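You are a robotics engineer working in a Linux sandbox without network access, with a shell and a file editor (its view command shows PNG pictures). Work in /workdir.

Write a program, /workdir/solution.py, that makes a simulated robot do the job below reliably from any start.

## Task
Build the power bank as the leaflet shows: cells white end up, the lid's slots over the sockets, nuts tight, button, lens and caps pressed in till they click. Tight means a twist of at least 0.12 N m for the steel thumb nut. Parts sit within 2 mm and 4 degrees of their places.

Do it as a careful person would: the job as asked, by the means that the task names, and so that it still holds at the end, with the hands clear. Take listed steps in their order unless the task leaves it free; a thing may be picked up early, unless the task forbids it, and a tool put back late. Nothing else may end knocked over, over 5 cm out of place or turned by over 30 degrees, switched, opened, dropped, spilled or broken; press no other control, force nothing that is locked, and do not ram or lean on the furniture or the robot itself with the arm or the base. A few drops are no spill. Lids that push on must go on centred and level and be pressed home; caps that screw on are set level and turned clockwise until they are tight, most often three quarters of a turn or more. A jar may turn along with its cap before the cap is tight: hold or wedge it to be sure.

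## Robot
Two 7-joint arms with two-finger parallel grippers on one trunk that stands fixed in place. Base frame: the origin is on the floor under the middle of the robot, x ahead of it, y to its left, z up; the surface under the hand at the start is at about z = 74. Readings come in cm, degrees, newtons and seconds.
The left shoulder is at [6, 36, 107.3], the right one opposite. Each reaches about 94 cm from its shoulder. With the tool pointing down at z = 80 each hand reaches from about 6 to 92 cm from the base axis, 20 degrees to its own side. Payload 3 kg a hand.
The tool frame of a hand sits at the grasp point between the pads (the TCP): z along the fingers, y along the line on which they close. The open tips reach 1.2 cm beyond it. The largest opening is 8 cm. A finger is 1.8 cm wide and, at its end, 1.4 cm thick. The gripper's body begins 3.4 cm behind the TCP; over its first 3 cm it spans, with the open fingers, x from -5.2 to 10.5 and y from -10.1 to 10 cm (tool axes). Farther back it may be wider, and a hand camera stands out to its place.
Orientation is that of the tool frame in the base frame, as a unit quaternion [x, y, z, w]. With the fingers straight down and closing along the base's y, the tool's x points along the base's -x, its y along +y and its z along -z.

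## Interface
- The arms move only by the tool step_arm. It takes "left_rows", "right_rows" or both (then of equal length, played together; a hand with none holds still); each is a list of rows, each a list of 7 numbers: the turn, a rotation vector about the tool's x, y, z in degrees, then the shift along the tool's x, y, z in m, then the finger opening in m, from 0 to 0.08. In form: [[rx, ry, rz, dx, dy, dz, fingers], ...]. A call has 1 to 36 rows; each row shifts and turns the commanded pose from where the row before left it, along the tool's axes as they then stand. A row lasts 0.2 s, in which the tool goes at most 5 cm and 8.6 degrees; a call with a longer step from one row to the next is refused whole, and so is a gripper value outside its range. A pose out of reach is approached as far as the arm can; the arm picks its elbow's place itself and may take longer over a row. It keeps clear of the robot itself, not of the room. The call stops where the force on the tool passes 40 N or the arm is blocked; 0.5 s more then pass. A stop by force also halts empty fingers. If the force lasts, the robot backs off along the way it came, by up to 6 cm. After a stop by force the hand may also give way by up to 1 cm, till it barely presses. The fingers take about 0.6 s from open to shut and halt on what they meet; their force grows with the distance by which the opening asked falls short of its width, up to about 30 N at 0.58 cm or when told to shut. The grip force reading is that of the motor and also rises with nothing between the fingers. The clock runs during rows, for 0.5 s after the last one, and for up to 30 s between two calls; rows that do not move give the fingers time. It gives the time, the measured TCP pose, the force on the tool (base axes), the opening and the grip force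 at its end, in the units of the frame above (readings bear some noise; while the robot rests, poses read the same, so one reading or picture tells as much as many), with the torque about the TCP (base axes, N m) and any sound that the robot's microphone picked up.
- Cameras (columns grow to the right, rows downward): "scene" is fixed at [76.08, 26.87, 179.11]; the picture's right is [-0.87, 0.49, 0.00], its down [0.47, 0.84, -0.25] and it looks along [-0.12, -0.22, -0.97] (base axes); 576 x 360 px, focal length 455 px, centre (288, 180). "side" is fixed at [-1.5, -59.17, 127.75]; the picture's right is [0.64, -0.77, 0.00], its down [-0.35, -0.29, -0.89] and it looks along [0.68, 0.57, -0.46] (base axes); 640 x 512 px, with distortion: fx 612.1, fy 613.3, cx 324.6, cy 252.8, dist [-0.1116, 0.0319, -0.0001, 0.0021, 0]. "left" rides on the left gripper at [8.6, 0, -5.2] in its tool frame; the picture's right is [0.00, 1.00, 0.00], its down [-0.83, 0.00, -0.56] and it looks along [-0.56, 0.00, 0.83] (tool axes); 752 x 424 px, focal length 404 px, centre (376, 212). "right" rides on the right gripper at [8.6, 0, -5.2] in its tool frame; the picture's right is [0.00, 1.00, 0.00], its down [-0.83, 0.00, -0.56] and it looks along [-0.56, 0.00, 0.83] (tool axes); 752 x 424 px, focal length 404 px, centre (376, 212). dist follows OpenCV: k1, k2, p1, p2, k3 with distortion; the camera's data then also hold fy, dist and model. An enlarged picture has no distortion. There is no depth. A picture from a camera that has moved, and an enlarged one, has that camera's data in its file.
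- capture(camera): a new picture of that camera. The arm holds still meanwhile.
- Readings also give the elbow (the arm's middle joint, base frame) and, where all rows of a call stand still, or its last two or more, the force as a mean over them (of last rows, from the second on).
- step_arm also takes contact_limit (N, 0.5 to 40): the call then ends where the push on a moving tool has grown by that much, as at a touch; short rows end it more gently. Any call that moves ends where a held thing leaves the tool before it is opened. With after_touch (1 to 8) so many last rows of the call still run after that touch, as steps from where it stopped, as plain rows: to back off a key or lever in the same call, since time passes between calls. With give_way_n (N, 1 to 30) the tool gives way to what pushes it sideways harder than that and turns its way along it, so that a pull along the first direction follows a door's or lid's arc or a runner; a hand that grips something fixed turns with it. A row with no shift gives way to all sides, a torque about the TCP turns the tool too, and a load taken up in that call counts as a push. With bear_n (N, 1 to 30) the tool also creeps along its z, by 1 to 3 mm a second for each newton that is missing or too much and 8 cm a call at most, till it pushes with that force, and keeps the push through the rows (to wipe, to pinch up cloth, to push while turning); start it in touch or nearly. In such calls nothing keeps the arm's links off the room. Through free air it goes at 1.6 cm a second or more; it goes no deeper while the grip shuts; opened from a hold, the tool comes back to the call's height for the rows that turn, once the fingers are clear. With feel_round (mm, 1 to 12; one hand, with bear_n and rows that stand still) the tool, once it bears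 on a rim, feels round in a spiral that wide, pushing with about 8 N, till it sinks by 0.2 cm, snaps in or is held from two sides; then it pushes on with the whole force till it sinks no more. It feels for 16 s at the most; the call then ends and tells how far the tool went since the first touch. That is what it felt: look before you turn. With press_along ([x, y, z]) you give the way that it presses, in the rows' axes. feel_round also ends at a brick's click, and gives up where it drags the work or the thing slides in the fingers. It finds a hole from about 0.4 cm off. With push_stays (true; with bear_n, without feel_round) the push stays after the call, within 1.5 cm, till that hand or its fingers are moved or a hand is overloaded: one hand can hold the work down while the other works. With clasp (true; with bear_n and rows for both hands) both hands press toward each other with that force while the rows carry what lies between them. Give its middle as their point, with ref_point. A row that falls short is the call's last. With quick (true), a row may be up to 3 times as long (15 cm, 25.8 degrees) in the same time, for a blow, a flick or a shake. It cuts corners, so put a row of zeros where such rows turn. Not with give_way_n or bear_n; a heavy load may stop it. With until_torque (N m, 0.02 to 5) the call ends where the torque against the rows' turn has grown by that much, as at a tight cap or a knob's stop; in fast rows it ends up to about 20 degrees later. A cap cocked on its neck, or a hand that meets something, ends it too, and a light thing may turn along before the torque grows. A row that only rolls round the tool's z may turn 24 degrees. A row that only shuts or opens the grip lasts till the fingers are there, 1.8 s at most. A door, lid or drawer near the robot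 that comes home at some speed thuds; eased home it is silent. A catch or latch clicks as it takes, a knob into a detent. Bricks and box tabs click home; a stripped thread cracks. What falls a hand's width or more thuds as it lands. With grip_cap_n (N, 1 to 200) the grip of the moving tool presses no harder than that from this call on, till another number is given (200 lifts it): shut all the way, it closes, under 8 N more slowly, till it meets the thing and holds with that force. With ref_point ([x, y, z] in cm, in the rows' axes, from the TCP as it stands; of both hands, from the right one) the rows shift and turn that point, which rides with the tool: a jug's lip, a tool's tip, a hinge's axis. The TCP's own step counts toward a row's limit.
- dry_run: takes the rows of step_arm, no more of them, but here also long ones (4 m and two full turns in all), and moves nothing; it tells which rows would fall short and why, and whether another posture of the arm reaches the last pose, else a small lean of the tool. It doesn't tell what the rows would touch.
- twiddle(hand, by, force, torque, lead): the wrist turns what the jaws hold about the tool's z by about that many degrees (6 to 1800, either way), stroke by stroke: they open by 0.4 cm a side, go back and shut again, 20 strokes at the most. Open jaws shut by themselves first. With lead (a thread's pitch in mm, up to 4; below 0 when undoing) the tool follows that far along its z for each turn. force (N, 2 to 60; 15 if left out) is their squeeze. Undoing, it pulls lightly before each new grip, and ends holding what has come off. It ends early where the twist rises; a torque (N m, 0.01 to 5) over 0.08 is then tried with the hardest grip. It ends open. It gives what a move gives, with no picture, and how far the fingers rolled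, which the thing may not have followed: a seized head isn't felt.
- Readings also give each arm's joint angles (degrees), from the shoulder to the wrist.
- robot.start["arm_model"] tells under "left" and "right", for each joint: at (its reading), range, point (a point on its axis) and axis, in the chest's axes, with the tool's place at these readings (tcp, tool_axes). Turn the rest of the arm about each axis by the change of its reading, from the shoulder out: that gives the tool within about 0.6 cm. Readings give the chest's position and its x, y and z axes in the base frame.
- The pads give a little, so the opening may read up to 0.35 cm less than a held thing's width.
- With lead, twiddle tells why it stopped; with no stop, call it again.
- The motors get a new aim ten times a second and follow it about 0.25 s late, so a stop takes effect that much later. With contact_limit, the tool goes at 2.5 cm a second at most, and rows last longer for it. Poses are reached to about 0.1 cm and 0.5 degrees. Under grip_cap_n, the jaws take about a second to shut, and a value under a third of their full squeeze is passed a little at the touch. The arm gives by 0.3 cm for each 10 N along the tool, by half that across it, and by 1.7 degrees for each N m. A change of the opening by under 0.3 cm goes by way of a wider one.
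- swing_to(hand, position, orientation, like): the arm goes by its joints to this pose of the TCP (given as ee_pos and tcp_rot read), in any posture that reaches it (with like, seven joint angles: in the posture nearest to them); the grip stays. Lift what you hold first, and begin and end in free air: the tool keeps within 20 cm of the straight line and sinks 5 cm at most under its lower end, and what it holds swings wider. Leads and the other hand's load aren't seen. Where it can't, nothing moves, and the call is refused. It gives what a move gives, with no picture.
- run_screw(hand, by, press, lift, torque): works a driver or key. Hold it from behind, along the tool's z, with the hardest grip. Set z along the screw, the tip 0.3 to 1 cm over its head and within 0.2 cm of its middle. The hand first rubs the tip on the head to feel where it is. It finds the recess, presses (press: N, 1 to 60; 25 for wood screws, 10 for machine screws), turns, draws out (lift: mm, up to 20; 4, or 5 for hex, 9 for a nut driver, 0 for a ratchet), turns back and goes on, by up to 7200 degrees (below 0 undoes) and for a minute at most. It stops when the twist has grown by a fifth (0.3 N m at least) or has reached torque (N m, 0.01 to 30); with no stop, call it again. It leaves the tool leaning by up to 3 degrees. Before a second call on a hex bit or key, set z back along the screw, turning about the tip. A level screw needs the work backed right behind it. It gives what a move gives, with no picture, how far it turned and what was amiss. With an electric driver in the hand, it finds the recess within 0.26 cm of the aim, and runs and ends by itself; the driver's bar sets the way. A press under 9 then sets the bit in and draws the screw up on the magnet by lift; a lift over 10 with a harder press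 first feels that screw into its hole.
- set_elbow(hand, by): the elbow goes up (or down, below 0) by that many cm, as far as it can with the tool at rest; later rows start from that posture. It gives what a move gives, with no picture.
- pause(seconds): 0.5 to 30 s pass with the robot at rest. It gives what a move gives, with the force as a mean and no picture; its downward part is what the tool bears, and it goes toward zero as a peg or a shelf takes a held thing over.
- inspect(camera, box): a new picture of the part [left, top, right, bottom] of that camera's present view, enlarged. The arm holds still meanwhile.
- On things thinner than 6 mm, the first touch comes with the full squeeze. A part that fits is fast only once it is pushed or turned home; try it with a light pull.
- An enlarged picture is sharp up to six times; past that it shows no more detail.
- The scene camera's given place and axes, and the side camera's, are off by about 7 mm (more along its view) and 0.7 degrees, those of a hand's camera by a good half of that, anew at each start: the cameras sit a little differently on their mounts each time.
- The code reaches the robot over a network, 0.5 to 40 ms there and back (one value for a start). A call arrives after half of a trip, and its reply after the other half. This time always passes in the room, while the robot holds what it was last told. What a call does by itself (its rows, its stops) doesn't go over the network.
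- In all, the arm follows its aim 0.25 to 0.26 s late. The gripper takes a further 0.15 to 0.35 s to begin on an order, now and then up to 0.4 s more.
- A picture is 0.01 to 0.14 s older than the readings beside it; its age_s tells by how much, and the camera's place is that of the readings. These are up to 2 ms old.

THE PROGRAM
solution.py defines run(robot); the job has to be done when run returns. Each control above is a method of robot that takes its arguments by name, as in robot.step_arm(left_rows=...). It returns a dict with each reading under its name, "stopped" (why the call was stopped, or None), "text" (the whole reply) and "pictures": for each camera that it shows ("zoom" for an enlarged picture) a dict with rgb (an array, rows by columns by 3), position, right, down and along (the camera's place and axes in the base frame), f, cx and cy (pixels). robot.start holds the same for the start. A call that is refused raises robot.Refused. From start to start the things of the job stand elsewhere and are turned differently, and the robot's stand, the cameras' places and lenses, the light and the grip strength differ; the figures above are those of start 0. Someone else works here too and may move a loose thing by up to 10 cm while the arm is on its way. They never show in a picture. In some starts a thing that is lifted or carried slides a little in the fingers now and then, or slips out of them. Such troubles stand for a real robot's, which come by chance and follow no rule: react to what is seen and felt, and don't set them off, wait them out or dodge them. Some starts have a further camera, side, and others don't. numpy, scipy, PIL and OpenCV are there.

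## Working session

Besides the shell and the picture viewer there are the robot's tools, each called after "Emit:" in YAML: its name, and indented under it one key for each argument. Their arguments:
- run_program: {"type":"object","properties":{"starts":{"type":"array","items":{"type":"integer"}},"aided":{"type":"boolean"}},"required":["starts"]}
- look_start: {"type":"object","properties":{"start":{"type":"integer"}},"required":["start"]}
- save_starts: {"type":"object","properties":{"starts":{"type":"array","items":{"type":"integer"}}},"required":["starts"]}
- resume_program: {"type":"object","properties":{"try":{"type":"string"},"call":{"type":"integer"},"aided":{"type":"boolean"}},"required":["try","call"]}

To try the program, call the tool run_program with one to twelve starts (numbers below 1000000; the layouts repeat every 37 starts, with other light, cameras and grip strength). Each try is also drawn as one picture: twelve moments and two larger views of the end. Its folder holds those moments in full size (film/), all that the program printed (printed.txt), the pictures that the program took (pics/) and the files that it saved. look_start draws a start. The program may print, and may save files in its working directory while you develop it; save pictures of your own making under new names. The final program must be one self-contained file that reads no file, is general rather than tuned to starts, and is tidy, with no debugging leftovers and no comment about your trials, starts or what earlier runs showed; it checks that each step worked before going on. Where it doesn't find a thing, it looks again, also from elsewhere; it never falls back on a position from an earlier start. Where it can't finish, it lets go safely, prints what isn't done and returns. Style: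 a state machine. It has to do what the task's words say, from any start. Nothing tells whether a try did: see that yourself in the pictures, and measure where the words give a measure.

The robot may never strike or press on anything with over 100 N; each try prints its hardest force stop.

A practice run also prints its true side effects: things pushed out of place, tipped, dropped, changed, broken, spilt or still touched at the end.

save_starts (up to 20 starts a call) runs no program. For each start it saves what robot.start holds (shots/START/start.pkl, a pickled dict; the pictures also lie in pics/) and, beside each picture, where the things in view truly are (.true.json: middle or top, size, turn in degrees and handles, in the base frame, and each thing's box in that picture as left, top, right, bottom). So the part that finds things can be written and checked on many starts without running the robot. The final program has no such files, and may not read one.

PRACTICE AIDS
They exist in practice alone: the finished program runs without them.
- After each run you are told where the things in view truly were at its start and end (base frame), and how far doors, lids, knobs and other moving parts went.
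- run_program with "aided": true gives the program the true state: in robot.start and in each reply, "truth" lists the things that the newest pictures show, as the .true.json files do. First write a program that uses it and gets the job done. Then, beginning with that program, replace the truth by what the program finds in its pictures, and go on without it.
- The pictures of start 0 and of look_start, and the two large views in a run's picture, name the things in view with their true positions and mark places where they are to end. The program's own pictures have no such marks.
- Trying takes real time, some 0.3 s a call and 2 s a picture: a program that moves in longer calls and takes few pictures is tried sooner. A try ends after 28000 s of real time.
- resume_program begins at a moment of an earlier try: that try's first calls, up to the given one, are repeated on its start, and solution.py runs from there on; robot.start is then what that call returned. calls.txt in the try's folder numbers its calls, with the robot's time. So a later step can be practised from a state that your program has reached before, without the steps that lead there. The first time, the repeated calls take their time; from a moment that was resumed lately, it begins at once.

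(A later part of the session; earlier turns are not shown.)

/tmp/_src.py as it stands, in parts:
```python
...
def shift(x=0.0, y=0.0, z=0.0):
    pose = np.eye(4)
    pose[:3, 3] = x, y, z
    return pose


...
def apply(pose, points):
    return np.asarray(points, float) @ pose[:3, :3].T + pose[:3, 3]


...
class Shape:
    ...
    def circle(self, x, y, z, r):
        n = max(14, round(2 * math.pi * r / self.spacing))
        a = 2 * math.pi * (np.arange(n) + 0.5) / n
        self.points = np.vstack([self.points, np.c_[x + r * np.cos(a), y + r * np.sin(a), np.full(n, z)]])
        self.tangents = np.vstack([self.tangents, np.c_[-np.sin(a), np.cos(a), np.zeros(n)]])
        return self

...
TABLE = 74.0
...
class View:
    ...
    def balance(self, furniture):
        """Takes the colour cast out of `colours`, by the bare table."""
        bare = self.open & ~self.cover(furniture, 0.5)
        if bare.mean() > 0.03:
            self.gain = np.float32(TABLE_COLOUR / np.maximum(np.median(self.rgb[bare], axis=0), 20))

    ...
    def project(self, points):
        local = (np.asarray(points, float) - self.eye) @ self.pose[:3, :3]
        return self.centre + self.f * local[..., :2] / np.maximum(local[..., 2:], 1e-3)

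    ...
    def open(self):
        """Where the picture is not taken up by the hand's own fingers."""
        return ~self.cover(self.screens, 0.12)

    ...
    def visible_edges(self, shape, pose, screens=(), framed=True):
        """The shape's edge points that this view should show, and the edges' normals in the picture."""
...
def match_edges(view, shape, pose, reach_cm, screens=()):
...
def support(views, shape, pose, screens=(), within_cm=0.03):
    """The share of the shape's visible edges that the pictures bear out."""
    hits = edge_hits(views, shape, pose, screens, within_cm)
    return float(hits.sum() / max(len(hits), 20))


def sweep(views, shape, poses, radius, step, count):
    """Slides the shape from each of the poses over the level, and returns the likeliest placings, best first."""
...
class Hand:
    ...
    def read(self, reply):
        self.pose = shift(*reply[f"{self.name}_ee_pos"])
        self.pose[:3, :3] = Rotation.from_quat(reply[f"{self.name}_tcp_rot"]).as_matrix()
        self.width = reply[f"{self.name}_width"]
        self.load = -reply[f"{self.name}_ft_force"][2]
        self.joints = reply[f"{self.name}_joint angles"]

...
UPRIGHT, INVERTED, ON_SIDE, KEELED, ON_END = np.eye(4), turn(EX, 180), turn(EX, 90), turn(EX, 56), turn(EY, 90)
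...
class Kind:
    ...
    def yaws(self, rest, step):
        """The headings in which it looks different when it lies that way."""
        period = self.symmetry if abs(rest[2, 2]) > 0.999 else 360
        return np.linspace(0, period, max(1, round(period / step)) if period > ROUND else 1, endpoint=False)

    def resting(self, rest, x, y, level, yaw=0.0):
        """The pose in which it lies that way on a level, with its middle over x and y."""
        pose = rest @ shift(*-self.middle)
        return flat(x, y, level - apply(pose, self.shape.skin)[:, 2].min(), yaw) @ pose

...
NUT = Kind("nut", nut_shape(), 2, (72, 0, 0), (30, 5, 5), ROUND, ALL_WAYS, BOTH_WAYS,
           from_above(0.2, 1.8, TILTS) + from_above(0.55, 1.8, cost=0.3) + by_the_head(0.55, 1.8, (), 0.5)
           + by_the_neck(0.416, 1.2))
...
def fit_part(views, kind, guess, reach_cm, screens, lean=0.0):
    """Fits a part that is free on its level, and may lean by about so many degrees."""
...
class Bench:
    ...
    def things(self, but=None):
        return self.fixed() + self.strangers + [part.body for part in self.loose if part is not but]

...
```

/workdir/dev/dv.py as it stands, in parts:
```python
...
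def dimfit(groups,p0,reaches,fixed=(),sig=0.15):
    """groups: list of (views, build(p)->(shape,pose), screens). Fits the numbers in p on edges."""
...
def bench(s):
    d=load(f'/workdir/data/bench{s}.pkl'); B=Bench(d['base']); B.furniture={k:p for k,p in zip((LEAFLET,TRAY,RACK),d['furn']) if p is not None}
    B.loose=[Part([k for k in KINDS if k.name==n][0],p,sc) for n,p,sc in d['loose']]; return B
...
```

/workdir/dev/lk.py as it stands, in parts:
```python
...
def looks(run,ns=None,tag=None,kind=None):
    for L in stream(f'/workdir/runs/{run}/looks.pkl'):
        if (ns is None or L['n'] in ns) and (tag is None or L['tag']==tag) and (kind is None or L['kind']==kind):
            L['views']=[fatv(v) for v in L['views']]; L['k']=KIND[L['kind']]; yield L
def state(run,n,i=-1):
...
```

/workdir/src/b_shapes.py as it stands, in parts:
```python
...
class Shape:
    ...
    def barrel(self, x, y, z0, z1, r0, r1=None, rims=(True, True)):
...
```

View /workdir/v/a.png

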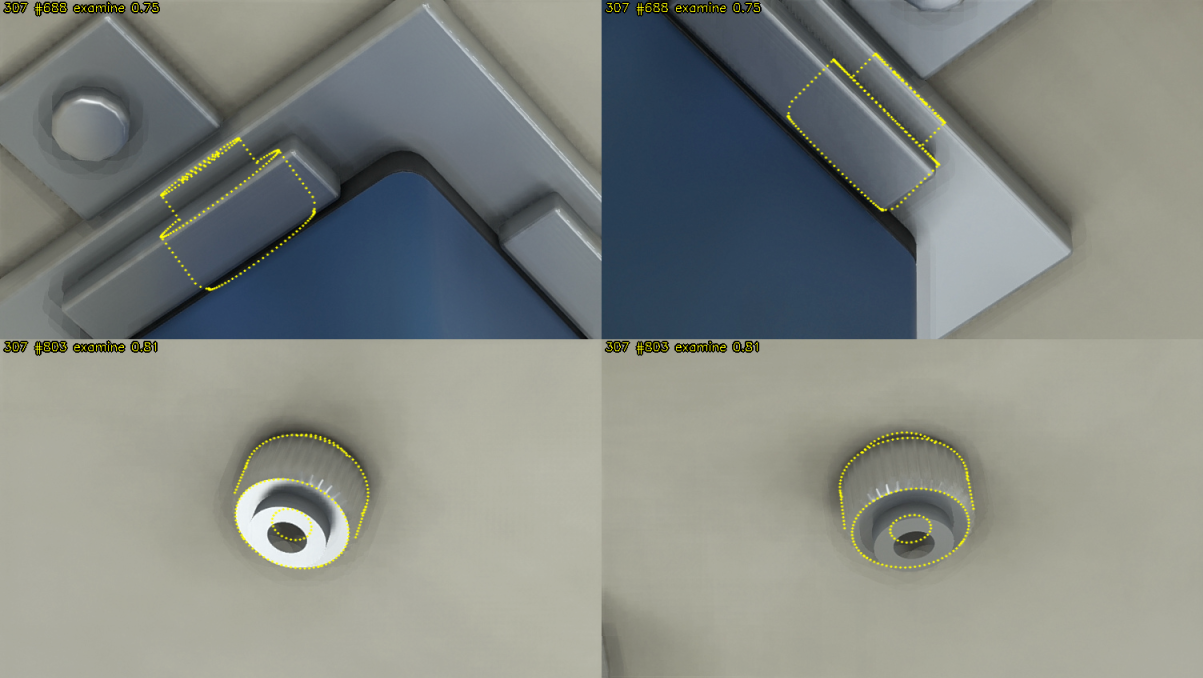

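```bash
cd /workdir && export OMP_NUM_THREADS=1; cat src/c_models.py; cat src/d_vision.py
```

```text
# ----------------------------------------------------------------------------------------------
# The kit's dimensions. A part's frame has x along its length and z up, as it sits in the power bank.
# The base's frame stands on the table, with x to the robot's right and y away from it.
# ----------------------------------------------------------------------------------------------

TABLE = 74.0
STUD_X, STUD_TOP, THREAD_PITCH = 3.8, 10.27, 0.8      # the pitch in mm
ROW_Y, CELL_PITCH, POCKET_TOP = 1.65, 2.1, 2.6
RACK_HOLES = [(x, y) for x in (-6.6, -2.2, 2.2, 6.6) for y in (-2.4, 2.4)]
FINGER_HALF_WIDTH, FINGER_THICKNESS, FINGER_TIP = 0.87, 1.43, 1.2


def base_shape():
    shape = Shape(0.27).box(0, 0, 0, 0.51, 12.38, 8.78, foot=False).block(0, 0, 0.5, 0.9, 9.6, 6.0)
    for s in (-1, 1):
        shape.box(s * 7.28, 0, 0, 0.23, 2.18, 2.355, foot=False).barrel(s * 7.405, 0, 0.23, 0.52, 0.458, rims=(0, 1))
        shape.box(s * 5.324, 0, 0.51, 0.985, 0.922, 3.965, foot=False)
        shape.box(0, s * 3.53, 0.51, 0.985, 5.97, 0.922, foot=False)
        shape.barrel(s * STUD_X, 0, 1.0, 10.04, 0.248, rims=(0, 0))
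        shape.barrel(s * STUD_X, 0, 10.04, STUD_TOP, 0.248, 0.103, rims=(0, 1))
        shape.rectangle(0, s * 1.646, 2.592, 8.452, 2.177).rectangle(0, s * 1.646, 1.076, 8.197, 0.716)
        for k in (-1, 1):
            shape.block(0, s * 1.646 + k * 1.04, 0.9, 2.592, 8.452, 0.1)
        for k in range(-2, 3):
            shape.block(k * 2.088, s * 1.646, 0.9, 2.592, 0.1, 2.177)
    return shape


def tray_shape():
    shape = Shape(0.6).box(0, 0, 0, 1.38, 27, 23, foot=False)
    shape.circle(-1.5, -8.5, 1.38, 0.39).circle(3, -8.5, 1.38, 0.55)
    return shape.rectangle(7.2, -8.5, 1.38, 1.33, 0.58).rectangle(11.2, -8.5, 1.38, 1.33, 0.58)


def rack_shape():
    shape = Shape(0.45).box(0, 0, 0, 2.0, 18, 9.6, foot=False)
    for x, y in RACK_HOLES:
        shape.circle(x, y, 2.0, 0.95)
    return shape


def leaflet_shape():
    """The leaflet's leaning board with its printed frames; the origin is the middle of its foot."""
    shape = Shape(0.8).box(0, 14.85, -0.3, 0, 42, 29.7, foot=False)
    for y in (0.85, 9.6, 18.25):
        shape.line((-20.15, y, 0), (20.15, y, 0))
    for k in range(6):
        shape.line(((k - 2.5) * 8.07, 9.6 if k in (2, 4) else 0.85, 0), ((k - 2.5) * 8.07, 26.8, 0))
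    return shape.moved(shift(0, 0, 0.25) @ turn(EX, 60)).block(0, 9.7, 0, 0.2, 42, 19.4)


def finger_edges(opening):
    """The edges of a hand's own fingers that face its camera, in the tool's frame."""
    shape = Shape(0.08)
    for s in (-1, 1):
        pad = opening / 2
        for y in (pad + 0.948, pad + FINGER_THICKNESS):
            shape.line((FINGER_HALF_WIDTH, s * y, -0.4), (FINGER_HALF_WIDTH, s * y, 0.8))
        shape.line((FINGER_HALF_WIDTH, s * (pad + 0.1), -0.51), (FINGER_HALF_WIDTH, s * (pad + 0.9), -0.51))
        shape.line((0.7, s * (pad + 0.1), 1.146), (0.7, s * (pad + 1.25), 1.146))
    return shape


def finger_solids(opening):
    shape = Shape()
    for s in (-1, 1):
        shape.block(0, s * (opening / 2 + 0.68), -0.6, 1.1, 1.76, 1.54)
        shape.block(0, s * (opening / 2 + 1.2), -3.4, -0.5, 2.1, 2.6)
    return shape


def cell_shape():
    shape = Shape(0.12).barrel(0, 0, 0, 0.1, 0.77, 0.908, rims=(1, 0)).barrel(0, 0, 0.1, 6.4, 0.908, rims=(0, 0))
    return shape.barrel(0, 0, 6.4, 6.5, 0.908, 0.758, rims=(0, 1)).circle(0, 0, 6.5, 0.397)


def charger_shape():
    shape = Shape(0.15).box(0, 0, 0, 6.0, 5.78, 0.15)
    for s in (-1, 1):
        shape.box(s * 1.3, s * 0.23, 2.6, 3.8, 1.2, 0.3).box(-s * 0.9, s * 0.14, 2.72, 3.72, 1.0, 0.12)
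        shape.line((-2.1, s * 0.08, 0.77), (2.1, s * 0.08, 0.77))
    return shape


def bar_shape():
    shape = Shape(0.15).box(0, 0, 0, 0.86, 8.49, 2.2).rectangle(0, 0, 0.86, 7.6, 0.715)
    for k in range(4):
        shape.circle((k - 1.5) * CELL_PITCH, 0, 0.86, 0.213)
    return shape


def socket_board_shape():
    shape = Shape(0.15).box(0, 0, 0, 0.15, 8.8, 5.0, corner=0.35)
    shape.box(0, 0, 0.15, 0.917, 3.0, 1.39).box(-1.3, 1.7, 0.15, 0.69, 0.8, 0.8)
    for s in (-1, 1):
        shape.circle(s * STUD_X, 0, 0.15, 0.287).box(s * 1.3, -1.7, 0.15, 0.907, 1.36, 0.596)
    return shape


def sleeve_shape():
    shape = Shape(0.25)
    for z in (0, 7.73):
        shape.rectangle(0, 0, z, 9.57, 5.97, corner=0.55).rectangle(0, 0, z, 9.2, 5.6, corner=0.4)
    for s in (-1, 1):
        shape.block(0, s * 2.892, 0, 7.73, 9.1, 0.185).block(s * 4.692, 0, 0, 7.73, 0.185, 5.5)
        for t in (-1, 1):
            shape.barrel(s * 4.435, t * 2.635, 0, 7.73, 0.35, rims=(0, 0))
    return shape


def lid_shape():
    shape = Shape(0.15).box(0, 0, 0, 0.7, 9.6, 6.0, corner=0.5).rectangle(0, 0, 0.7, 2.99, 1.19)
    for z in (0, 0.7):
        shape.circle(-1.3, 1.7, z, 0.366).circle(1.3, 1.7, z, 0.518)
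        for s in (-1, 1):
            shape.circle(s * STUD_X, 0, z, 0.277).rectangle(s * 1.3, -1.7, z, 1.246, 0.506)
    return shape


def nut_shape():
    shape = Shape(0.07).barrel(0, 0, 0, 0.416, 0.6, rims=(1, 0)).barrel(0, 0, 0.416, 1.173, 0.913, rims=(1, 0))
    return shape.barrel(0, 0, 1.173, 1.3, 0.913, 0.82, rims=(0, 1)).circle(0, 0, 1.3, 0.286).circle(0, 0, 0, 0.286)


def plug_shape(stem, head, top, crown):
    shape = Shape(0.07).barrel(0, 0, 0, 0.16, stem - 0.1, stem, rims=(1, 0)).barrel(0, 0, 0.16, 0.59, stem, rims=(0, 1))
    return shape.barrel(0, 0, 0.59, 1.275, head, rims=(1, top > 1.4)).barrel(0, 0, 1.275, top, head, crown, rims=(0, 1))


def cap_shape():
    shape = Shape(0.07, outline_only=True).box(0, 0, 0.637, 1.365, 1.55, 0.957).box(0, 0, 0.165, 0.637, 1.21, 0.46)
    return shape.box(0, 0, 0, 0.165, 1.01, 0.26)


# ----------------------------------------------------------------------------------------------
# Pictures, and the fitting of shapes to their edges
# ----------------------------------------------------------------------------------------------

FAINT_EDGE = 1.5                                    # a change of colour (Lab) below this is grain
EDGE_WEIGHTS = np.float32([1.0, 1.5, 1.5])
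TABLE_COLOUR, TABLE_LAB = np.array([178, 173, 158]), np.array([71, -1, 8.5])
READING_SPREAD = np.array([0.008] * 3 + [0.035] * 3)    # how far a reading of the tool's pose may be off


class View:
    """A picture of a hand's camera. `mount` is the camera's pose in the tool's frame."""

    def __init__(self, picture, tool, mount, screens=()):
        self.rgb = np.ascontiguousarray(picture["rgb"])
        self.f = float(picture["f"])
        self.centre = np.array([picture["cx"], picture["cy"]], float) - 0.5
        self.size = np.array(self.rgb.shape[1::-1])
        self.tool = tool
        self.screens = list(screens)    # (shape, pose) of what stands in the way, such as the fingers
        self.gain = np.ones(3, np.float32)
        self.set_mount(mount)

    def set_mount(self, mount):
        self.pose = self.tool @ mount
        self.eye = self.pose[:3, 3]

    @property
    @lru_cache(8)
    def lab(self):
        return cv2.cvtColor(cv2.GaussianBlur(self.rgb.astype(np.float32) / 255, (0, 0), 0.7), cv2.COLOR_RGB2Lab)

    def balance(self, furniture):
        """Takes the colour cast out of `colours`, by the bare table."""
        bare = self.open & ~self.cover(furniture, 0.5)
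        if bare.mean() > 0.03:
            self.gain = np.float32(TABLE_COLOUR / np.maximum(np.median(self.rgb[bare], axis=0), 20))

    def colours(self, pixels=None):
        """The Lab colours at these pixels, or of the whole picture at half its size."""
        small = cv2.pyrDown(self.rgb)
        rgb = small if pixels is None else self.sample(pixels[None] / 2, small)
        return cv2.cvtColor(np.minimum(rgb * self.gain / 255, 1), cv2.COLOR_RGB2Lab)

    def project(self, points):
        local = (np.asarray(points, float) - self.eye) @ self.pose[:3, :3]
        return self.centre + self.f * local[..., :2] / np.maximum(local[..., 2:], 1e-3)

    def rays(self, pixels):
        xy = (np.asarray(pixels, float) - self.centre) / self.f
        return np.concatenate([xy, np.ones(xy.shape[:-1] + (1,))], -1) @ self.pose[:3, :3].T

    def on_level(self, pixels, z):
        rays = self.rays(pixels)
        return self.eye + rays * (z - self.eye[2]) / np.minimum(rays[..., 2:], -1e-3)

    def scale(self, point):
        """Pixels to the cm at that point."""
        return self.f / max((point - self.eye) @ self.pose[:3, 2], 1.0)

    def shows(self, points, margin=3, screens=()):
        points = np.atleast_2d(points)
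        pixels = self.project(points)
        shown = ((pixels > margin) & (pixels < self.size - 1 - margin)).all(1)
        shown[shown] = in_sight(points[shown], self.eye, [*self.screens, *screens])
        return shown

    def cover(self, things, margin_cm=0.0):
        """The mask of the pixels that these (shape, pose) pairs take up."""
        mask = np.zeros(self.rgb.shape[:2], np.uint8)
        for shape, pose in things:
            width = 1 + 2 * round(margin_cm * self.scale(pose[:3, 3]))
            for corners in shape.corners:
                pixels = np.clip(self.project(apply(pose, corners)), -3e4, 3e4)
                hull = cv2.convexHull(np.round(pixels).astype(np.int32))
                cv2.polylines(cv2.fillConvexPoly(mask, hull, 1), [hull], True, 1, min(width, 200))
        return mask > 0

    @cached_property
    def open(self):
        """Where the picture is not taken up by the hand's own fingers."""
        return ~self.cover(self.screens, 0.12)

    @lru_cache(12)
    def edge_field(self, blur):
        """For each pixel: how clearly an edge runs there, as a vector at twice its normal's angle, and if it shows."""
        sharp = max(0.6, blur / 3)
        lab = cv2.GaussianBlur(self.lab, (0, 0), sharp)
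        across, down = (cv2.Sobel(lab, -1, k, 1 - k, scale=(0.6 + sharp) / 4) for k in (1, 0))
        xx, yy, xy = (cv2.transform(a * b, EDGE_WEIGHTS[None] ** 2) for a, b in ((across, across), (down, down), (across, down)))
        weight = self.open / (xx + yy + (5 * FAINT_EDGE) ** 2)
        layers = cv2.merge([(xx - yy) * weight, 2 * xy * weight, np.float32(self.open)])
        return cv2.GaussianBlur(layers, (0, 0), 0.7 * blur)

    def visible_edges(self, shape, pose, screens=(), framed=True):
        """The shape's edge points that this view should show, and the edges' normals in the picture."""
        eye = apply(inverse(pose), self.eye)
        points, tangents = shape.edges(eye)
        keep = shape.visible(points, tangents, eye)
        if framed:
            keep[keep] = self.shows(apply(pose, points[keep]), screens=screens)
        points, tangents = points[keep], tangents[keep]
        along = self.project(apply(pose, points + 0.01 * tangents)) - self.project(apply(pose, points))
        along /= np.maximum(np.linalg.norm(along, axis=1, keepdims=True), 1e-9)
        return points, np.c_[along[:, 1], -along[:, 0]]

    def sample(self, pixels, image=None):
        pixels = np.ascontiguousarray(pixels, np.float32)
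        return cv2.remap(self.lab if image is None else image, pixels, None, cv2.INTER_LINEAR,
                         borderMode=cv2.BORDER_REPLICATE)

    def edge_strength(self, pixels, normals, reach):
        """The change of colour across each edge point, at every whole offset up to reach."""
        offsets = np.arange(-reach - 1, reach + 2)
        grid = pixels[:, None] + offsets[None, :, None] * normals[:, None]
        along = np.c_[-normals[:, 1], normals[:, 0]][:, None]
        profile = sum(self.sample(grid + k * along) for k in (-1.5, 0, 1.5)) / 3
        change = (profile[:, 2:] - profile[:, :-2]) * EDGE_WEIGHTS
        return np.linalg.norm(change, axis=2)

    def find_edges(self, pixels, normals, reach):
        """For each edge point: the offset of the nearest good edge along its normal, and its strength."""
        strength = self.edge_strength(pixels, normals, reach + 1)
        middle = strength[:, 1:-1]
        peaks = (middle >= strength[:, :-2]) & (middle >= strength[:, 2:])
        offsets = np.arange(-reach, reach + 1)
        worth = np.sqrt(middle) * peaks * np.exp(-0.5 * (offsets / (0.8 * reach)) ** 2)
        best, rows = worth.argmax(1), np.arange(len(pixels))
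        before, top, after = (strength[rows, best + k] for k in range(3))
        fraction = 0.5 * (before - after) / np.minimum(before - 2 * top + after, -1e-6)
        return offsets[best] + np.clip(fraction, -0.5, 0.5), top * peaks[rows, best]


@dataclass
class Matches:
    """Edge points of a shape paired with the edges of one picture, in linear form."""
    misses: np.ndarray          # pixels from each picture edge to the shape's edge
    weights: np.ndarray
    by_thing: np.ndarray        # how the misses change with a twist of the shape's pose
    by_camera: np.ndarray       # and with a twist of the camera's
    scale: float


def match_edges(view, shape, pose, reach_cm, screens=()):
    points, normals = view.visible_edges(shape, pose, screens)
    scale = view.scale(pose[:3, 3])
    if not len(points):
        return Matches(np.zeros(0), np.zeros(0), np.zeros((0, 6)), np.zeros((0, 6)), scale)
    offsets, strength = view.find_edges(view.project(apply(pose, points)), normals,
                                        int(np.clip(reach_cm * scale, 2, 60)))
    to_camera = inverse(view.pose) @ pose
    seen = apply(to_camera, points)
    slope = view.f / seen[:, 2:] * np.c_[normals, -(normals * seen[:, :2]).sum(1) / seen[:, 2]]
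    own = slope @ to_camera[:3, :3]
    return Matches(-offsets, np.clip((strength - FAINT_EDGE) / (2 * FAINT_EDGE), 0, 1),
                   np.c_[own, np.radians(np.cross(points, own))],
                   -np.c_[slope, np.radians(np.cross(seen, slope))], scale)


def robust_step(matches, columns, prior_offset, prior_spread, reach_cm):
    """The change of the unknowns that best removes the misses. Each view may also be off by a reading's error."""
    size, count = len(prior_spread), len(matches)
    rows = []
    for k, (match, column) in enumerate(zip(matches, columns)):
        own = np.zeros((len(match.misses), 6 * count))
        own[:, 6 * k:6 * k + 6] = match.by_camera
        rows.append(np.c_[column, own])
    slopes = np.vstack(rows)
    misses = np.concatenate([m.misses for m in matches])
    sure = np.concatenate([m.weights for m in matches])
    width = np.concatenate([np.full(len(m.misses), max(0.8, 0.25 * reach_cm * m.scale)) for m in matches])
    stiffness = np.r_[prior_spread, np.tile(READING_SPREAD, count)] ** -2.0
    offset = np.r_[prior_offset, np.zeros(6 * count)]
    step = np.zeros(len(offset))
    for soften in (3, 2, 1.5, 1, 1, 1):
        weights = sure / (1 + ((misses + slopes @ step) / (soften * width)) ** 2) ** 2 / (1.5 * width) ** 2
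        normal = slopes.T @ (slopes * weights[:, None]) + np.diag(stiffness)
        step = np.linalg.solve(normal, -slopes.T @ (weights * misses) - stiffness * offset)
    return step[:size]


def narrowing(reach_cm, finest=0.04):
    while reach_cm > finest:
        yield reach_cm
        reach_cm *= 0.7
    yield finest


def fit_pose(views, shape, pose, spread, reach_cm, screens=(), about=None):
    """Moves the pose till the shape's edges lie on the pictures'.

    `spread` is how far it may be off at first, as shifts and turns of the frame `about` (its own if left out).
    """
    first = pivot = pose if about is None else about
    link = inverse(pose) @ pivot
    carry = np.kron(np.eye(2), link[:3, :3])
    carry[:3, 3:] = np.radians(np.cross(link[:3, 3], link[:3, :3].T).T)
    for reach in narrowing(reach_cm):
        matches = [match_edges(view, shape, pivot @ inverse(link), reach, screens) for view in views]
        pivot = pivot @ twist(robust_step(matches, [m.by_thing @ carry for m in matches],
                                          untwist(inverse(first) @ pivot), np.asarray(spread, float), reach))
    return pivot @ inverse(link)


def edge_hits(views, shape, pose, screens=(), within_cm=0.03):
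    """For each visible edge point of the shape, how well a picture bears it out, from 0 to 1."""
    matches = [match_edges(view, shape, pose, 2 * within_cm, screens) for view in views]
    return np.concatenate([m.weights * (np.abs(m.misses) < max(1.2, within_cm * m.scale)) for m in matches])


def support(views, shape, pose, screens=(), within_cm=0.03):
    """The share of the shape's visible edges that the pictures bear out."""
    hits = edge_hits(views, shape, pose, screens, within_cm)
    return float(hits.sum() / max(len(hits), 20))


def sweep(views, shape, poses, radius, step, count):
    """Slides the shape from each of the poses over the level, and returns the likeliest placings, best first."""
    xs, ys = (np.arange(-r, r + step / 2, step) for r in np.broadcast_to(radius, 2))
    offsets = np.stack(np.meshgrid(xs, ys), -1).reshape(-1, 2).astype(np.float32)
    fields = [view.edge_field(max(1, round(step * view.scale(poses[0][:3, 3])))) for view in views]
    found = []
    for pose in poses:
        sums = np.zeros((len(offsets), 2), np.float32)
        for view, field in zip(views, fields):
            points, normals = view.visible_edges(shape, pose, framed=False)
            some = np.linspace(0, len(points) - 1, min(len(points), 90)).astype(int)
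            points, (nx, ny) = apply(pose, points[some]), normals[some].T.astype(np.float32)
            middle = view.project(points)
            slopes = np.stack([view.project(points + e / 2) - view.project(points - e / 2) for e in (EX, EY)])
            pixels = (offsets @ slopes.reshape(2, -1).astype(np.float32)).reshape(len(offsets), -1, 2)
            seen = cv2.remap(field, pixels + middle.astype(np.float32), None, cv2.INTER_NEAREST)
            weights = np.zeros((len(points), 3, 2), np.float32)
            weights[:, 0, 0], weights[:, 1, 0], weights[:, 2, 1] = nx * nx - ny * ny, 2 * nx * ny, 1
            sums += seen.reshape(len(offsets), -1) @ weights.reshape(-1, 2) / len(points)
        hits, shown = sums.T
        score = (hits / np.maximum(shown + 0.2, 1.0)).reshape(len(ys), len(xs))
        peaks = np.flatnonzero(score == cv2.dilate(score, np.ones((5, 5))))
        found += [(score.flat[k], shift(*offsets[k]) @ pose) for k in peaks[np.argsort(-score.flat[peaks])[:2]]]
    return [pose for _, pose in sorted(found, key=lambda pair: -pair[0])[:count]]


def rummage(views, paints, shape, poses, radius, step, count):
    """Shifts the shape every way from each of the poses, which share their middle. Returns the likeliest placings.

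    `paints` tell for each view, at half its size, how far each pixel has the shape's colour.
    """
    middle, corners = apply(poses[0], shape.ball[0]), np.vstack(shape.corners)
    reach, own = math.ceil(radius / step), math.ceil(1.25 * shape.ball[1] / step)
    offsets = step * np.array(list(itertools.product(range(-reach, reach + 1), repeat=3)))
    offsets = offsets[np.linalg.norm(offsets, axis=1) <= radius]
    steps = np.arange(-reach - own, reach + own + 1)

    def rater(view, paint):
        centre, pitch = view.project(middle), step * view.scale(middle)
        grid = np.float32(centre + pitch * np.stack(np.meshgrid(steps, steps), -1))
        paint = cv2.remap(cv2.GaussianBlur(paint, (0, 0), pitch / 5), grid / 2, None, cv2.INTER_LINEAR)
        edges = cv2.remap(view.edge_field(max(1, round(0.8 * pitch))), grid, None, cv2.INTER_LINEAR)
        windows = np.lib.stride_tricks.sliding_window_view(edges, (2 * reach + 1,) * 2, (0, 1))

        def cells(points, half):
            return np.clip(np.round((view.project(points) - centre) / pitch) + half, 0, 2 * half).astype(np.int32)

        def rate(pose):
            points, normals = view.visible_edges(shape, pose, framed=False)
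            some = np.linspace(0, len(points) - 1, min(len(points), 70)).astype(int)
            seen, (nx, ny) = windows[tuple(cells(apply(pose, points[some]), own).T[::-1])], normals[some].T.astype(np.float32)
            hits = np.tensordot(np.c_[nx * nx - ny * ny, 2 * nx * ny], seen[:, :2]) / (seen[:, 2].sum(0) + 0.5 * len(some))
            outline = cv2.fillConvexPoly(np.zeros((2 * own + 1,) * 2, np.float32), cv2.convexHull(cells(apply(pose, corners), own)), 1)
            painted = cv2.matchTemplate(0.1 + paint, outline, cv2.TM_CCORR) ** 2 / outline.sum()
            return (hits * painted)[rows, columns]

        columns, rows = cells(middle + offsets, reach).T
        return rate

    raters, found = list(map(rater, views, paints)), []
    for pose in poses:
        scores = sum(rate(pose) for rate in raters) * (offsets[:, 2] + apply(pose, corners)[:, 2].min() > TABLE - 2 * step)
        found.append((scores.max(), shift(*offsets[scores.argmax()]) @ pose))
    return [pose for _, pose in sorted(found, key=lambda pair: -pair[0])[:count]]


def rough_mount(views, shape, pose, mount):
    """A first guess of a camera's mount and a standing shape's pose, from where each view alone shows the shape."""
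    marks = np.vstack(shape.corners)[::7]
    seen = []
    for view in views:
        view.set_mount(mount)
        fits = [fit_pose([view], shape, guess, [0.3, 0.3, 0.3, 0.5, 0.5, 2], 0.2)
                for guess in sweep([view], shape, [pose], 1.8, 0.12, 2)]
        seen.append(view.project(apply(max(fits, key=lambda fit: support([view], shape, fit, within_cm=0.05)), marks)))

    def misses(x):
        moved = apply(pose @ flat(x[0], x[1], 0, x[2]), marks)
        for view in views:
            view.set_mount(mount @ twist(x[3:]))
        return np.concatenate([x[3:] / 0.4, *((view.project(moved) - pixels).ravel() / view.scale(pose[:3, 3]) / 0.2
                                              for view, pixels in zip(views, seen))])

    x = least_squares(misses, np.zeros(9), loss="soft_l1", f_scale=0.5).x
    return pose @ flat(x[0], x[1], 0, x[2]), mount @ twist(x[3:])


def fit_mount(views, finger_views, shape, pose, spread, mount, reach_cm):
    """Fits a camera's mount and a shape's pose together. Finger views are (view, the fingers' shape)."""
    first_pose, first_mount = pose, mount
    for reach in narrowing(reach_cm):
        for view in [*views, *(view for view, _ in finger_views)]:
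            view.set_mount(mount)
        of_shape = [match_edges(view, shape, pose, reach) for view in views]
        of_fingers = [match_edges(view, fingers, view.tool, reach / 2) for view, fingers in finger_views]
        columns = [np.c_[m.by_thing, m.by_camera] for m in of_shape]
        columns += [np.c_[0 * m.by_thing, m.by_camera] for m in of_fingers]
        offset = np.r_[untwist(inverse(first_pose) @ pose), untwist(inverse(first_mount) @ mount)]
        step = robust_step(of_shape + of_fingers, columns, offset, np.r_[spread, [0.5] * 6], reach)
        pose, mount = pose @ twist(step[:6]), mount @ twist(step[6:])
    for view in [*views, *(view for view, _ in finger_views)]:
        view.set_mount(mount)
    return pose, mount
```

```bash
cd /workdir && export OMP_NUM_THREADS=1; grep -n "identify" runs/049_start307/log.txt | tail -12; cat > /tmp/t1.py <<'E'
exec(open('/workdir/dev/lk.py').read().split("if __name__")[0])
L=next(looks('049_start307',[803])); J=state('049_start307',793)
V=L['views']; 
for v in V: v.balance(J.bench.things())
print(L['before'][:3,3],L['after'][:3,3])
for rest in NUT.rests:
    for g in sweep(V,NUT.shape,[NUT.resting(rest,45.5,26.8,TABLE,y) for y in NUT.yaws(rest,10)],0.9,0.05,2):
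        p=fit_part(V,NUT,g,0.065,[]); print(rest[2,:3],p.middle,round(p.score,2),round(p.evidence,1))
p=fit_part(V,NUT,L['before'],.25,[],6);print(p.middle,p.score,p.evidence)
E
python3 /tmp/t1.py
```

```text
820:  identify 2 views nut@[45.5 26.8 74.6] s0.66 -> nut+z@[45.5 26.9 74.4] 0.81 col 0.74
826:  identify 2 views nut@[67.9 -5.8 75.1] s0.35 -> lens+y~34@[68.1 -5.5 75. ] 0.56 col 0.01
829:  identify 4 views nut@[67.9 -5.8 75.1] s0.35 -> nut+y~34@[67.9 -5.5 74.8] 0.53 col 0.36
835:  identify 2 views nut@[72.9  3.6 75.9] s0.40 -> nut-x~17@[73.1  2.4 76.7] 0.57 col 0.67
838:  identify 4 views nut@[72.9  3.6 75.9] s0.40 -> nut+y@[72.7  2.9 75.4] 0.41 col 0.74
844:  identify 2 views nut@[ 95.6 -42.6  74.9] s0.35 -> nut+y@[ 95.4 -42.4  74.9] 0.41 col 0.46
847:  identify 4 views nut@[ 95.6 -42.6  74.9] s0.35 -> nut+y@[ 95.5 -42.4  74.9] 0.39 col 0.49
853:  identify 2 views nut@[ 97.3 -46.3  74.9] s0.35 -> nut-x~27@[ 96.9 -46.   74.9] 0.45 col 0.91
856:  identify 4 views nut@[ 97.3 -46.3  74.9] s0.35 -> nut-z~30@[ 97.  -45.9  74.7] 0.41 col 0.89
866:  identify 2 views nut@[ 45.9 -65.4  74.9] s0.23 -> nut+y~34@[ 46.  -66.3  74.9] 0.30 col 0.50
874:  identify 2 views nut@[ 95.6 -43.8  74.6] s0.02 -> nut+y@[ 95.6 -42.3  74.9] 0.38 col 0.49
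877:  identify 4 views nut@[ 95.6 -43.8  74.6] s0.02 -> nut+y@[ 95.6 -42.4  74.9] 0.38 col 0.48
[45.464 26.782 73.993] [45.521 26.918 73.702]
[0. 0. 1.] [45.588 26.657 74.639] 0.58 50.1
[0. 0. 1.] [45.306 26.73  74.634] 0.59 51.0
[ 0.  0. -1.] [45.524 26.915 74.649] 0.69 100.8
[ 0.  0. -1.] [45.561 27.192 74.649] 0.33 -49.1
[0. 1. 0.] [45.605 26.645 74.865] 0.43 -9.3
[0. 1. 0.] [45.613 26.656 74.862] 0.42 -11.7
[0.    0.829 0.559] [45.464 26.605 74.848] 0.41 -17.3
[0.    0.829 0.559] [45.504 26.537 74.856] 0.43 -6.7
[45.522 26.915 74.352] 0.80829084 134.00079345703125
```

```bash
cd /workdir && export OMP_NUM_THREADS=1; cat dev/dv.py | head -60; cat > /tmp/t1.py <<'E'
exec(open('/workdir/dev/lk.py').read().split("if __name__")[0])
L=next(looks('049_start307',[803])); J=state('049_start307',793)
V=L['views']; 
g=NUT.resting(INVERTED,45.524,26.915,TABLE,0); p=fit_part(V,NUT,g,0.065,[]); print(p.score)
ims=[]
for v in V:
    im=v.rgb.copy()
    pts,nr=v.visible_edges(NUT.shape,p.pose); m=match_edges(v,NUT.shape,p.pose,0.08); hits=m.weights*(np.abs(m.misses)<max(1.2,.04*m.scale))
    px=v.project(apply(p.pose,pts)); c=px.mean(0).astype(int)
    S=4; crop=cv2.resize(im[max(c[1]-110,0):c[1]+110,c[0]-110:c[0]+110],None,fx=S,fy=S,interpolation=cv2.INTER_CUBIC)
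    for q,h in zip(px,hits): cv2.circle(crop,tuple(((q+.5-[c[0]-110,max(c[1]-110,0)])*S).astype(int).tolist()),2,(0,255,0) if h>.5 else (255,0,0),-1)
    ims.append(crop)
cv2.imwrite('/workdir/v/a.png',np.hstack(ims)[...,::-1])
E
python3 /tmp/t1.py
```

```text
import glob,pickle,sys,os,time,json
_src=''.join(open(f).read() for f in sorted(glob.glob('/workdir/src/*.py')))
open('/tmp/_src.py','w').write(_src)
exec(compile(_src,'/tmp/_src.py','exec'))
np.set_printoptions(precision=3,suppress=True,linewidth=160)
def load(f): return pickle.load(open(f,'rb'))
def toolof(r,h):
    T=shift(*r[h+'_ee_pos']); T[:3,:3]=Rotation.from_quat(r[h+'_tcp_rot']).as_matrix(); return T
NOM=twist([8.645,0,-5.24,-26.82,-26.82,87.1])
def oldview(f,m=None):
    p=load(f); g=frame(p['position'],p['along'],p['right'])
    return View(p,g@inverse(NOM),NOM if m is None else NOM@twist(m))
def overlay(view,items,scale=1,gain=1.0,own=True):
    im=np.clip(255*(view.rgb[:,:,::-1]/255.)**(1/gain),0,255).astype(np.uint8)
    im=cv2.resize(im,None,fx=scale,fy=scale,interpolation=cv2.INTER_CUBIC)
    for k,(shape,pose) in enumerate(items):
        others=[it for j,it in enumerate(items) if j!=k] if own else []
        pts,n=view.visible_edges(shape,pose,others)
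        for p in view.project(apply(pose,pts)):
            q=((p+0.5)*scale-0.5)*16
            cv2.circle(im,(int(q[0]),int(q[1])),14,[(0,255,255),(255,0,255),(255,255,0)][k%3],-1,cv2.LINE_AA,4)
    return im
def grid(ims,cols,out='/workdir/v/a.png',rot=False,scale=1):
    ims=list(ims)
    if rot: ims=[i[::-1,::-1] for i in ims]
    h=max(i.shape[0] for i in ims); w=max(i.shape[1] for i in ims)
    ims=[np.pad(i,((0,h-i.shape[0]),(0,w-i.shape[1]),(0,0))) for i in ims]
    while len(ims)%cols: ims.append(np.zeros_like(ims[0]))
    im=np.vstack([np.hstack(ims[i:i+cols]) for i in range(0,len(ims),cols)])
    if scale!=1: im=cv2.resize(im,None,fx=scale,fy=scale,interpolation=cv2.INTER_AREA)
    cv2.imwrite(out,im)
def label(im,t,org=(4,14)):
    im=np.ascontiguousarray(im); cv2.putText(im,str(t),org,0,0.5,(0,0,0),3); cv2.putText(im,str(t),org,0,0.5,(0,255,255),1); return im
def dimfit(groups,p0,reaches,fixed=(),sig=0.15):
    """groups: list of (views, build(p)->(shape,pose), screens). Fits the numbers in p on edges."""
    names=[k for k in p0 if k not in fixed]; p=dict(p0)
    for reach in reaches:
        ms=[];cols=[]
        for views,build,screens in groups:
            shape,pose=build(p)
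            alt=[build({**p,k:p[k]+1e-4}) for k in names]
            for v in views:
                eye=apply(inverse(pose),v.eye); P,T=shape.edges(eye)
                keep=shape.visible(P,T,eye); keep[keep]=v.shows(apply(pose,P[keep]),screens=screens)
                pts,n=v.visible_edges(shape,pose,screens); m=match_edges(v,shape,pose,reach,screens)
                base=(v.project(apply(pose,P[keep]))*n).sum(1); J=[]
                for s,po in alt:
                    Q,_=s.edges(apply(inverse(po),v.eye))
                    J.append(((v.project(apply(po,Q[keep]))*n).sum(1)-base)/1e-4 if len(Q)==len(P) else 0*base)
                ms.append(m); cols.append(np.array(J).T.reshape(len(base),len(names)))
        sp=np.array([2. if k.rstrip('0123456789') in('x','y','z','yaw','tx','ty') else sig for k in names])
        st=robust_step(ms,cols,np.zeros(len(names)),sp,reach)
        for k,d in zip(names,st): p[k]+=float(d)
    print('median px',[round(float(np.median(np.abs(m.misses[m.weights>.5]))),2) for m in ms if (m.weights>.5).any()][:16]); print({k:round(v,3) for k,v in p.items() if k in names})
    return p
def got(f):
    def fat(o):
        if isinstance(o,dict) and o.get('view')==1:
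            v=View(dict(o,rgb=cv2.imdecode(np.frombuffer(o['png'],np.uint8),1)),o['tool'],o['mount'],[(finger_solids(o['width']),o['tool'])]); v.width=o['width']; return v
        if isinstance(o,dict): return {k:fat(v) for k,v in o.items()}
0.6878499
```

View /workdir/v/a.png

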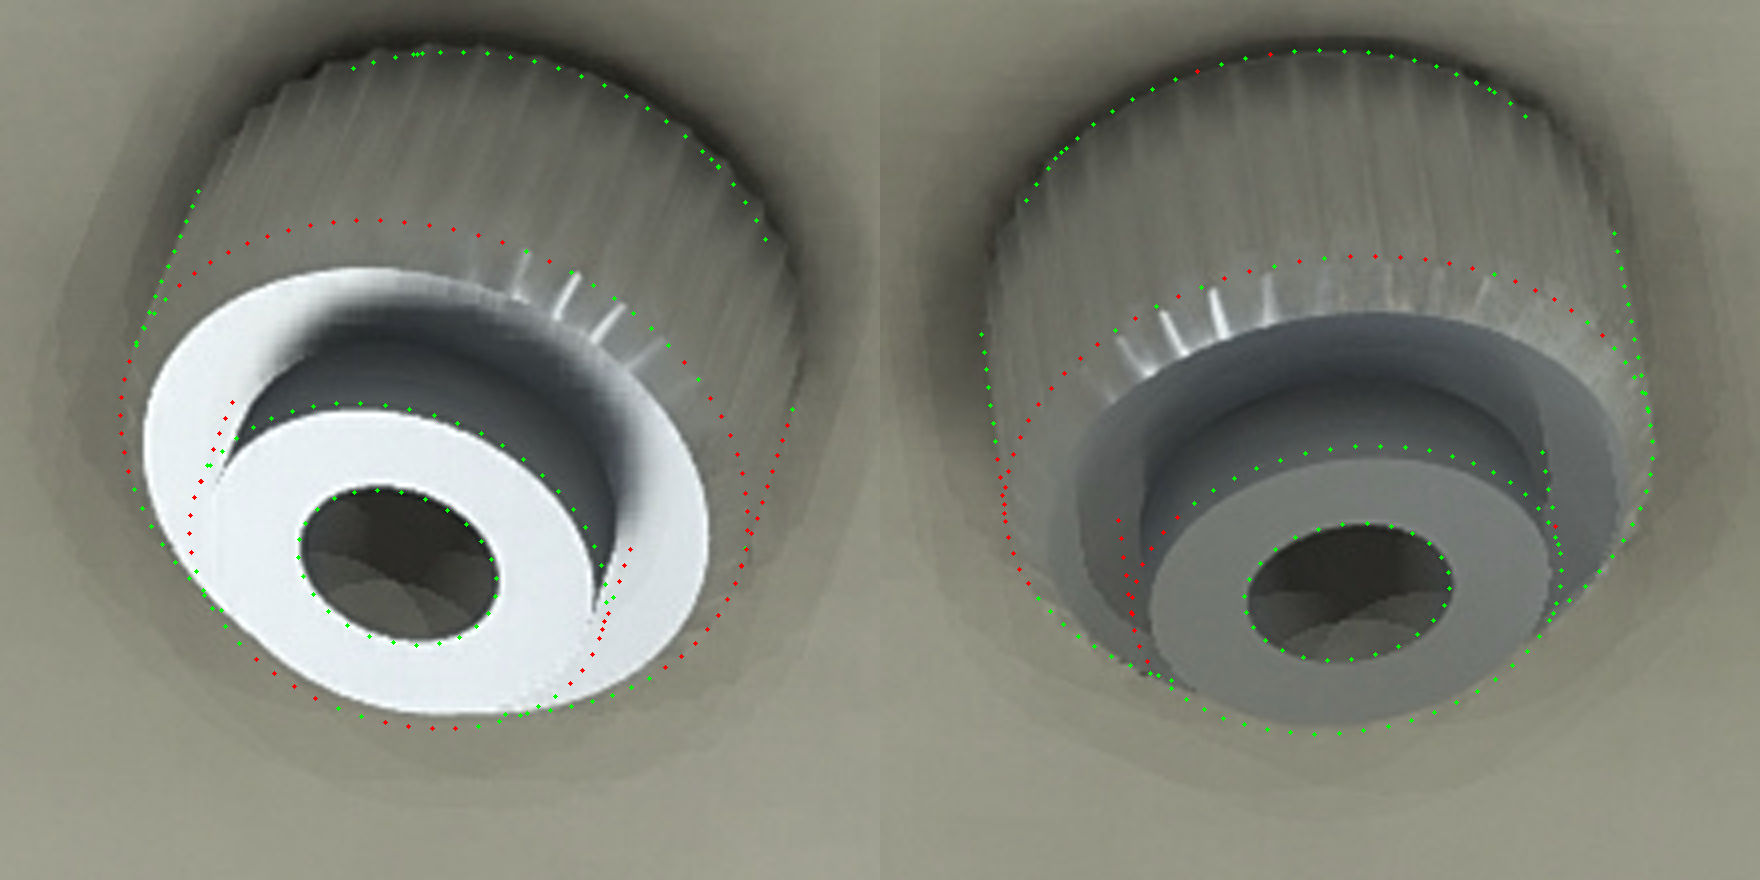

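```bash
cd /workdir && export OMP_NUM_THREADS=1; cat src/b_shapes.py | sed -n 1,156p; cat > /tmp/t1.py <<'E'
exec(open('/workdir/dev/lk.py').read().split("if __name__")[0])
L=next(looks('049_start307',[803])); V=L['views']
def sh(p): return Shape(0.07).barrel(0,0,0,p['h1'],p['rn'],rims=(1,0)).barrel(0,0,p['h1'],p['h1']+0.127,p['r1'],0.913,rims=(1,0)).barrel(0,0,p['h1']+0.127,1.173,0.913,rims=(0,0)).barrel(0, 0, 1.173, 1.3, 0.913, 0.82, rims=(0, 1)).circle(0, 0, 1.3, 0.286).circle(0, 0, 0, p['rh'])
def build(p): return sh(p), shift(p['x'],p['y'],TABLE+1.3+p['z'])@INVERTED
p=dimfit([(V,build,[])],dict(x=45.524,y=26.915,z=0,h1=.3,rn=.55,r1=.82,rh=.286),[.08,.06,.04,.03,.03])
s,P=build(p); print(support(V,s,P,[],.04))
E
python3 /tmp/t1.py
```

```text
# ----------------------------------------------------------------------------------------------
# Shapes: the edges that show in a picture, and convex solids that hide what lies behind them
# ----------------------------------------------------------------------------------------------

class Shape:
    def __init__(self, spacing=0.25, outline_only=False):
        self.spacing = spacing
        self.outline_only = outline_only    # for a dark thing with soft edges
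        self.points = np.zeros((0, 3))
        self.tangents = np.zeros((0, 3))
        self.solids = []        # (normals, offsets): inside is normals @ p <= offsets
        self.barrels = []       # (x, y, z0, z1, r0, r1): their outline depends on the view
        self.corners = []       # the corner points of each solid
        self.skin = np.zeros((0, 3))

    def line(self, a, b):
        a, b = np.array(a, float), np.array(b, float)
        n = max(2, round(distance(a, b) / self.spacing))
        self.points = np.vstack([self.points, a + np.outer((np.arange(n) + 0.5) / n, b - a)])
        self.tangents = np.vstack([self.tangents, np.tile(unit(b - a), (n, 1))])
        return self

    def circle(self, x, y, z, r):
        n = max(14, round(2 * math.pi * r / self.spacing))
        a = 2 * math.pi * (np.arange(n) + 0.5) / n
        self.points = np.vstack([self.points, np.c_[x + r * np.cos(a), y + r * np.sin(a), np.full(n, z)]])
        self.tangents = np.vstack([self.tangents, np.c_[-np.sin(a), np.cos(a), np.zeros(n)]])
        return self

    def rectangle(self, x, y, z, length, width, corner=0.0):
        a, b = length / 2, width / 2
        for s in (-1, 1):
            self.line((x - a + corner, y + s * b, z), (x + a - corner, y + s * b, z))
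            self.line((x + s * a, y - b + corner, z), (x + s * a, y + b - corner, z))
        return self

    def block(self, x, y, z0, z1, length, width):
        """A box that hides things but has no edges to look for."""
        low, high = np.array([x - length / 2, y - width / 2, z0]), np.array([x + length / 2, y + width / 2, z1])
        self.solids.append((np.vstack([np.eye(3), -np.eye(3)]), np.r_[high, -low]))
        self.corners.append(np.array(list(itertools.product(*zip(low, high)))))
        axes = [np.linspace(a, b, 2 + int((b - a) / 0.5)) for a, b in zip(low, high)]
        grid = np.stack(np.meshgrid(*axes), -1).reshape(-1, 3)
        self.skin = np.vstack([self.skin, grid[((grid == low) | (grid == high)).any(1)]])
        return self

    def box(self, x, y, z0, z1, length, width, corner=0.0, foot=True):
        self.rectangle(x, y, z1, length, width, corner)
        if foot:
            self.rectangle(x, y, z0, length, width, corner)
        if not corner and z1 - z0 > 0.25:
            for a in (-length / 2, length / 2):
                for b in (-width / 2, width / 2):
                    self.line((x + a, y + b, z0), (x + a, y + b, z1))
        return self.block(x, y, z0, z1, length, width)

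    def barrel(self, x, y, z0, z1, r0, r1=None, rims=(True, True)):
        r1 = r0 if r1 is None else r1
        for z, r, shows in zip((z0, z1), (r0, r1), rims):
            if shows:
                self.circle(x, y, z, r)
        self.barrels.append((x, y, z0, z1, r0, r1))
        a = np.arange(20) * math.pi / 10
        slope = (r0 - r1) / (z1 - z0)
        sides = np.c_[np.cos(a), np.sin(a), np.full(20, slope)] / math.hypot(1, slope)
        offsets = sides @ [x, y, z0] + 0.987 * r0 / math.hypot(1, slope)
        self.solids.append((np.vstack([sides, EZ, -EZ]), np.r_[offsets, z1, -z0]))
        self.corners.append(np.vstack([np.c_[x + r * np.cos(a), y + r * np.sin(a), np.full(20, z)]
                                       for z, r in ((z0, r0), (z1, r1))]))
        for t in np.linspace(0, 1, 2 + int((z1 - z0) / 0.5)):
            r = r0 + t * (r1 - r0)
            ring = np.c_[x + r * np.cos(a[::2]), y + r * np.sin(a[::2]), np.full(10, z0 + t * (z1 - z0))]
            self.skin = np.vstack([self.skin, ring])
        return self

    def hull(self, corners):
        """A convex solid with no edges to look for."""
        planes = np.unique(ConvexHull(corners).equations.round(6), axis=0)
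        self.solids.append((planes[:, :3], -planes[:, 3]))
        return self

    def moved(self, pose):
        """The same shape, which must have no barrels, in another frame."""
        self.points, self.skin = apply(pose, self.points), apply(pose, self.skin)
        self.tangents = self.tangents @ pose[:3, :3].T
        self.corners = [apply(pose, corners) for corners in self.corners]
        self.solids = [(normals @ pose[:3, :3].T, offsets + normals @ pose[:3, :3].T @ pose[:3, 3])
                       for normals, offsets in self.solids]
        return self

    @cached_property
    def ball(self):
        """The centre and the radius of a ball round the finished shape."""
        centre = (self.skin.min(0) + self.skin.max(0)) / 2
        return centre, float(np.linalg.norm(self.skin - centre, axis=1).max()) + 0.1

    def edges(self, eye):
        """Points and tangents of all edges and outlines, for an eye at this place in the shape's frame."""
        points, tangents = [self.points], [self.tangents]
        for x, y, z0, z1, r0, r1 in self.barrels:
            away = math.hypot(eye[0] - x, eye[1] - y)
            reach = r0 + (r1 - r0) * (eye[2] - z0) / (z1 - z0)
            if away <= abs(reach) * 1.05:
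                continue
            n = max(2, round((z1 - z0) / self.spacing))
            for s in (-1, 1):
                a = math.atan2(eye[1] - y, eye[0] - x) + s * math.acos(reach / away)
                low = np.array([x + r0 * math.cos(a), y + r0 * math.sin(a), z0])
                high = np.array([x + r1 * math.cos(a), y + r1 * math.sin(a), z1])
                points.append(low + np.outer((np.arange(n) + 0.5) / n, high - low))
                tangents.append(np.tile(unit(high - low), (n, 1)))
        return np.vstack(points), np.vstack(tangents)

    def visible(self, points, tangents, eye):
        """Which of these edge points the eye can make out."""
        seen = ~self.hides(points, eye)
        if self.outline_only:
            aside = np.cross(tangents, points - eye)
            aside *= 0.03 / np.maximum(np.linalg.norm(aside, axis=1, keepdims=True), 1e-9)
            seen &= ~(self.hides(2 * (points + aside) - eye, eye) & self.hides(2 * (points - aside) - eye, eye))
        return seen

    def hides(self, points, eye, grow=-0.012):
        """Which of the points lie behind or inside this shape, seen from the eye."""
        hidden = np.zeros(len(points), bool)
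        for normals, offsets in self.solids:
            levels = normals @ points.T
            rate = (normals @ eye)[:, None] - levels
            at = (offsets[:, None] + grow - levels) / np.where(np.abs(rate) < 1e-9, 1e-9, rate)
            enter = np.where(rate <= -1e-9, at, 0.0).max(0)
            leave = np.where(rate > -1e-9, at, 1.0).min(0)
            hidden |= np.maximum(enter, 0.0) < np.minimum(leave, 1.0)
        return hidden

    def holds_any(self, points, grow):
        """Whether one of the points lies inside this shape, grown by so much."""
        return any((normals @ points.T < offsets[:, None] + grow).all(0).any() for normals, offsets in self.solids)


def in_sight(points, eye, things, grow=0.04):
    """Which of the points the eye sees past these things, each a (shape, pose)."""
    shown = np.ones(len(points), bool)
    if len(points):
        middle = points.mean(0)
        sight, girth = middle - eye, np.linalg.norm(points - middle, axis=1).max()
        for shape, pose in things:
            centre = apply(pose, shape.ball[0]) - eye
            nearest = sight * max(0.0, min(centre @ sight / (sight @ sight), 1.0))
            if shown.any() and distance(centre, nearest) < shape.ball[1] + girth:
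                back = inverse(pose)
                shown[shown] = ~shape.hides(apply(back, points[shown]), apply(back, eye), grow)
    return shown


median px [0.82, 0.76]
{'x': 45.525, 'y': 26.91, 'z': 0.001, 'h1': 0.297, 'rn': 0.56, 'r1': 0.821, 'rh': 0.285}
0.9100433588027954
```

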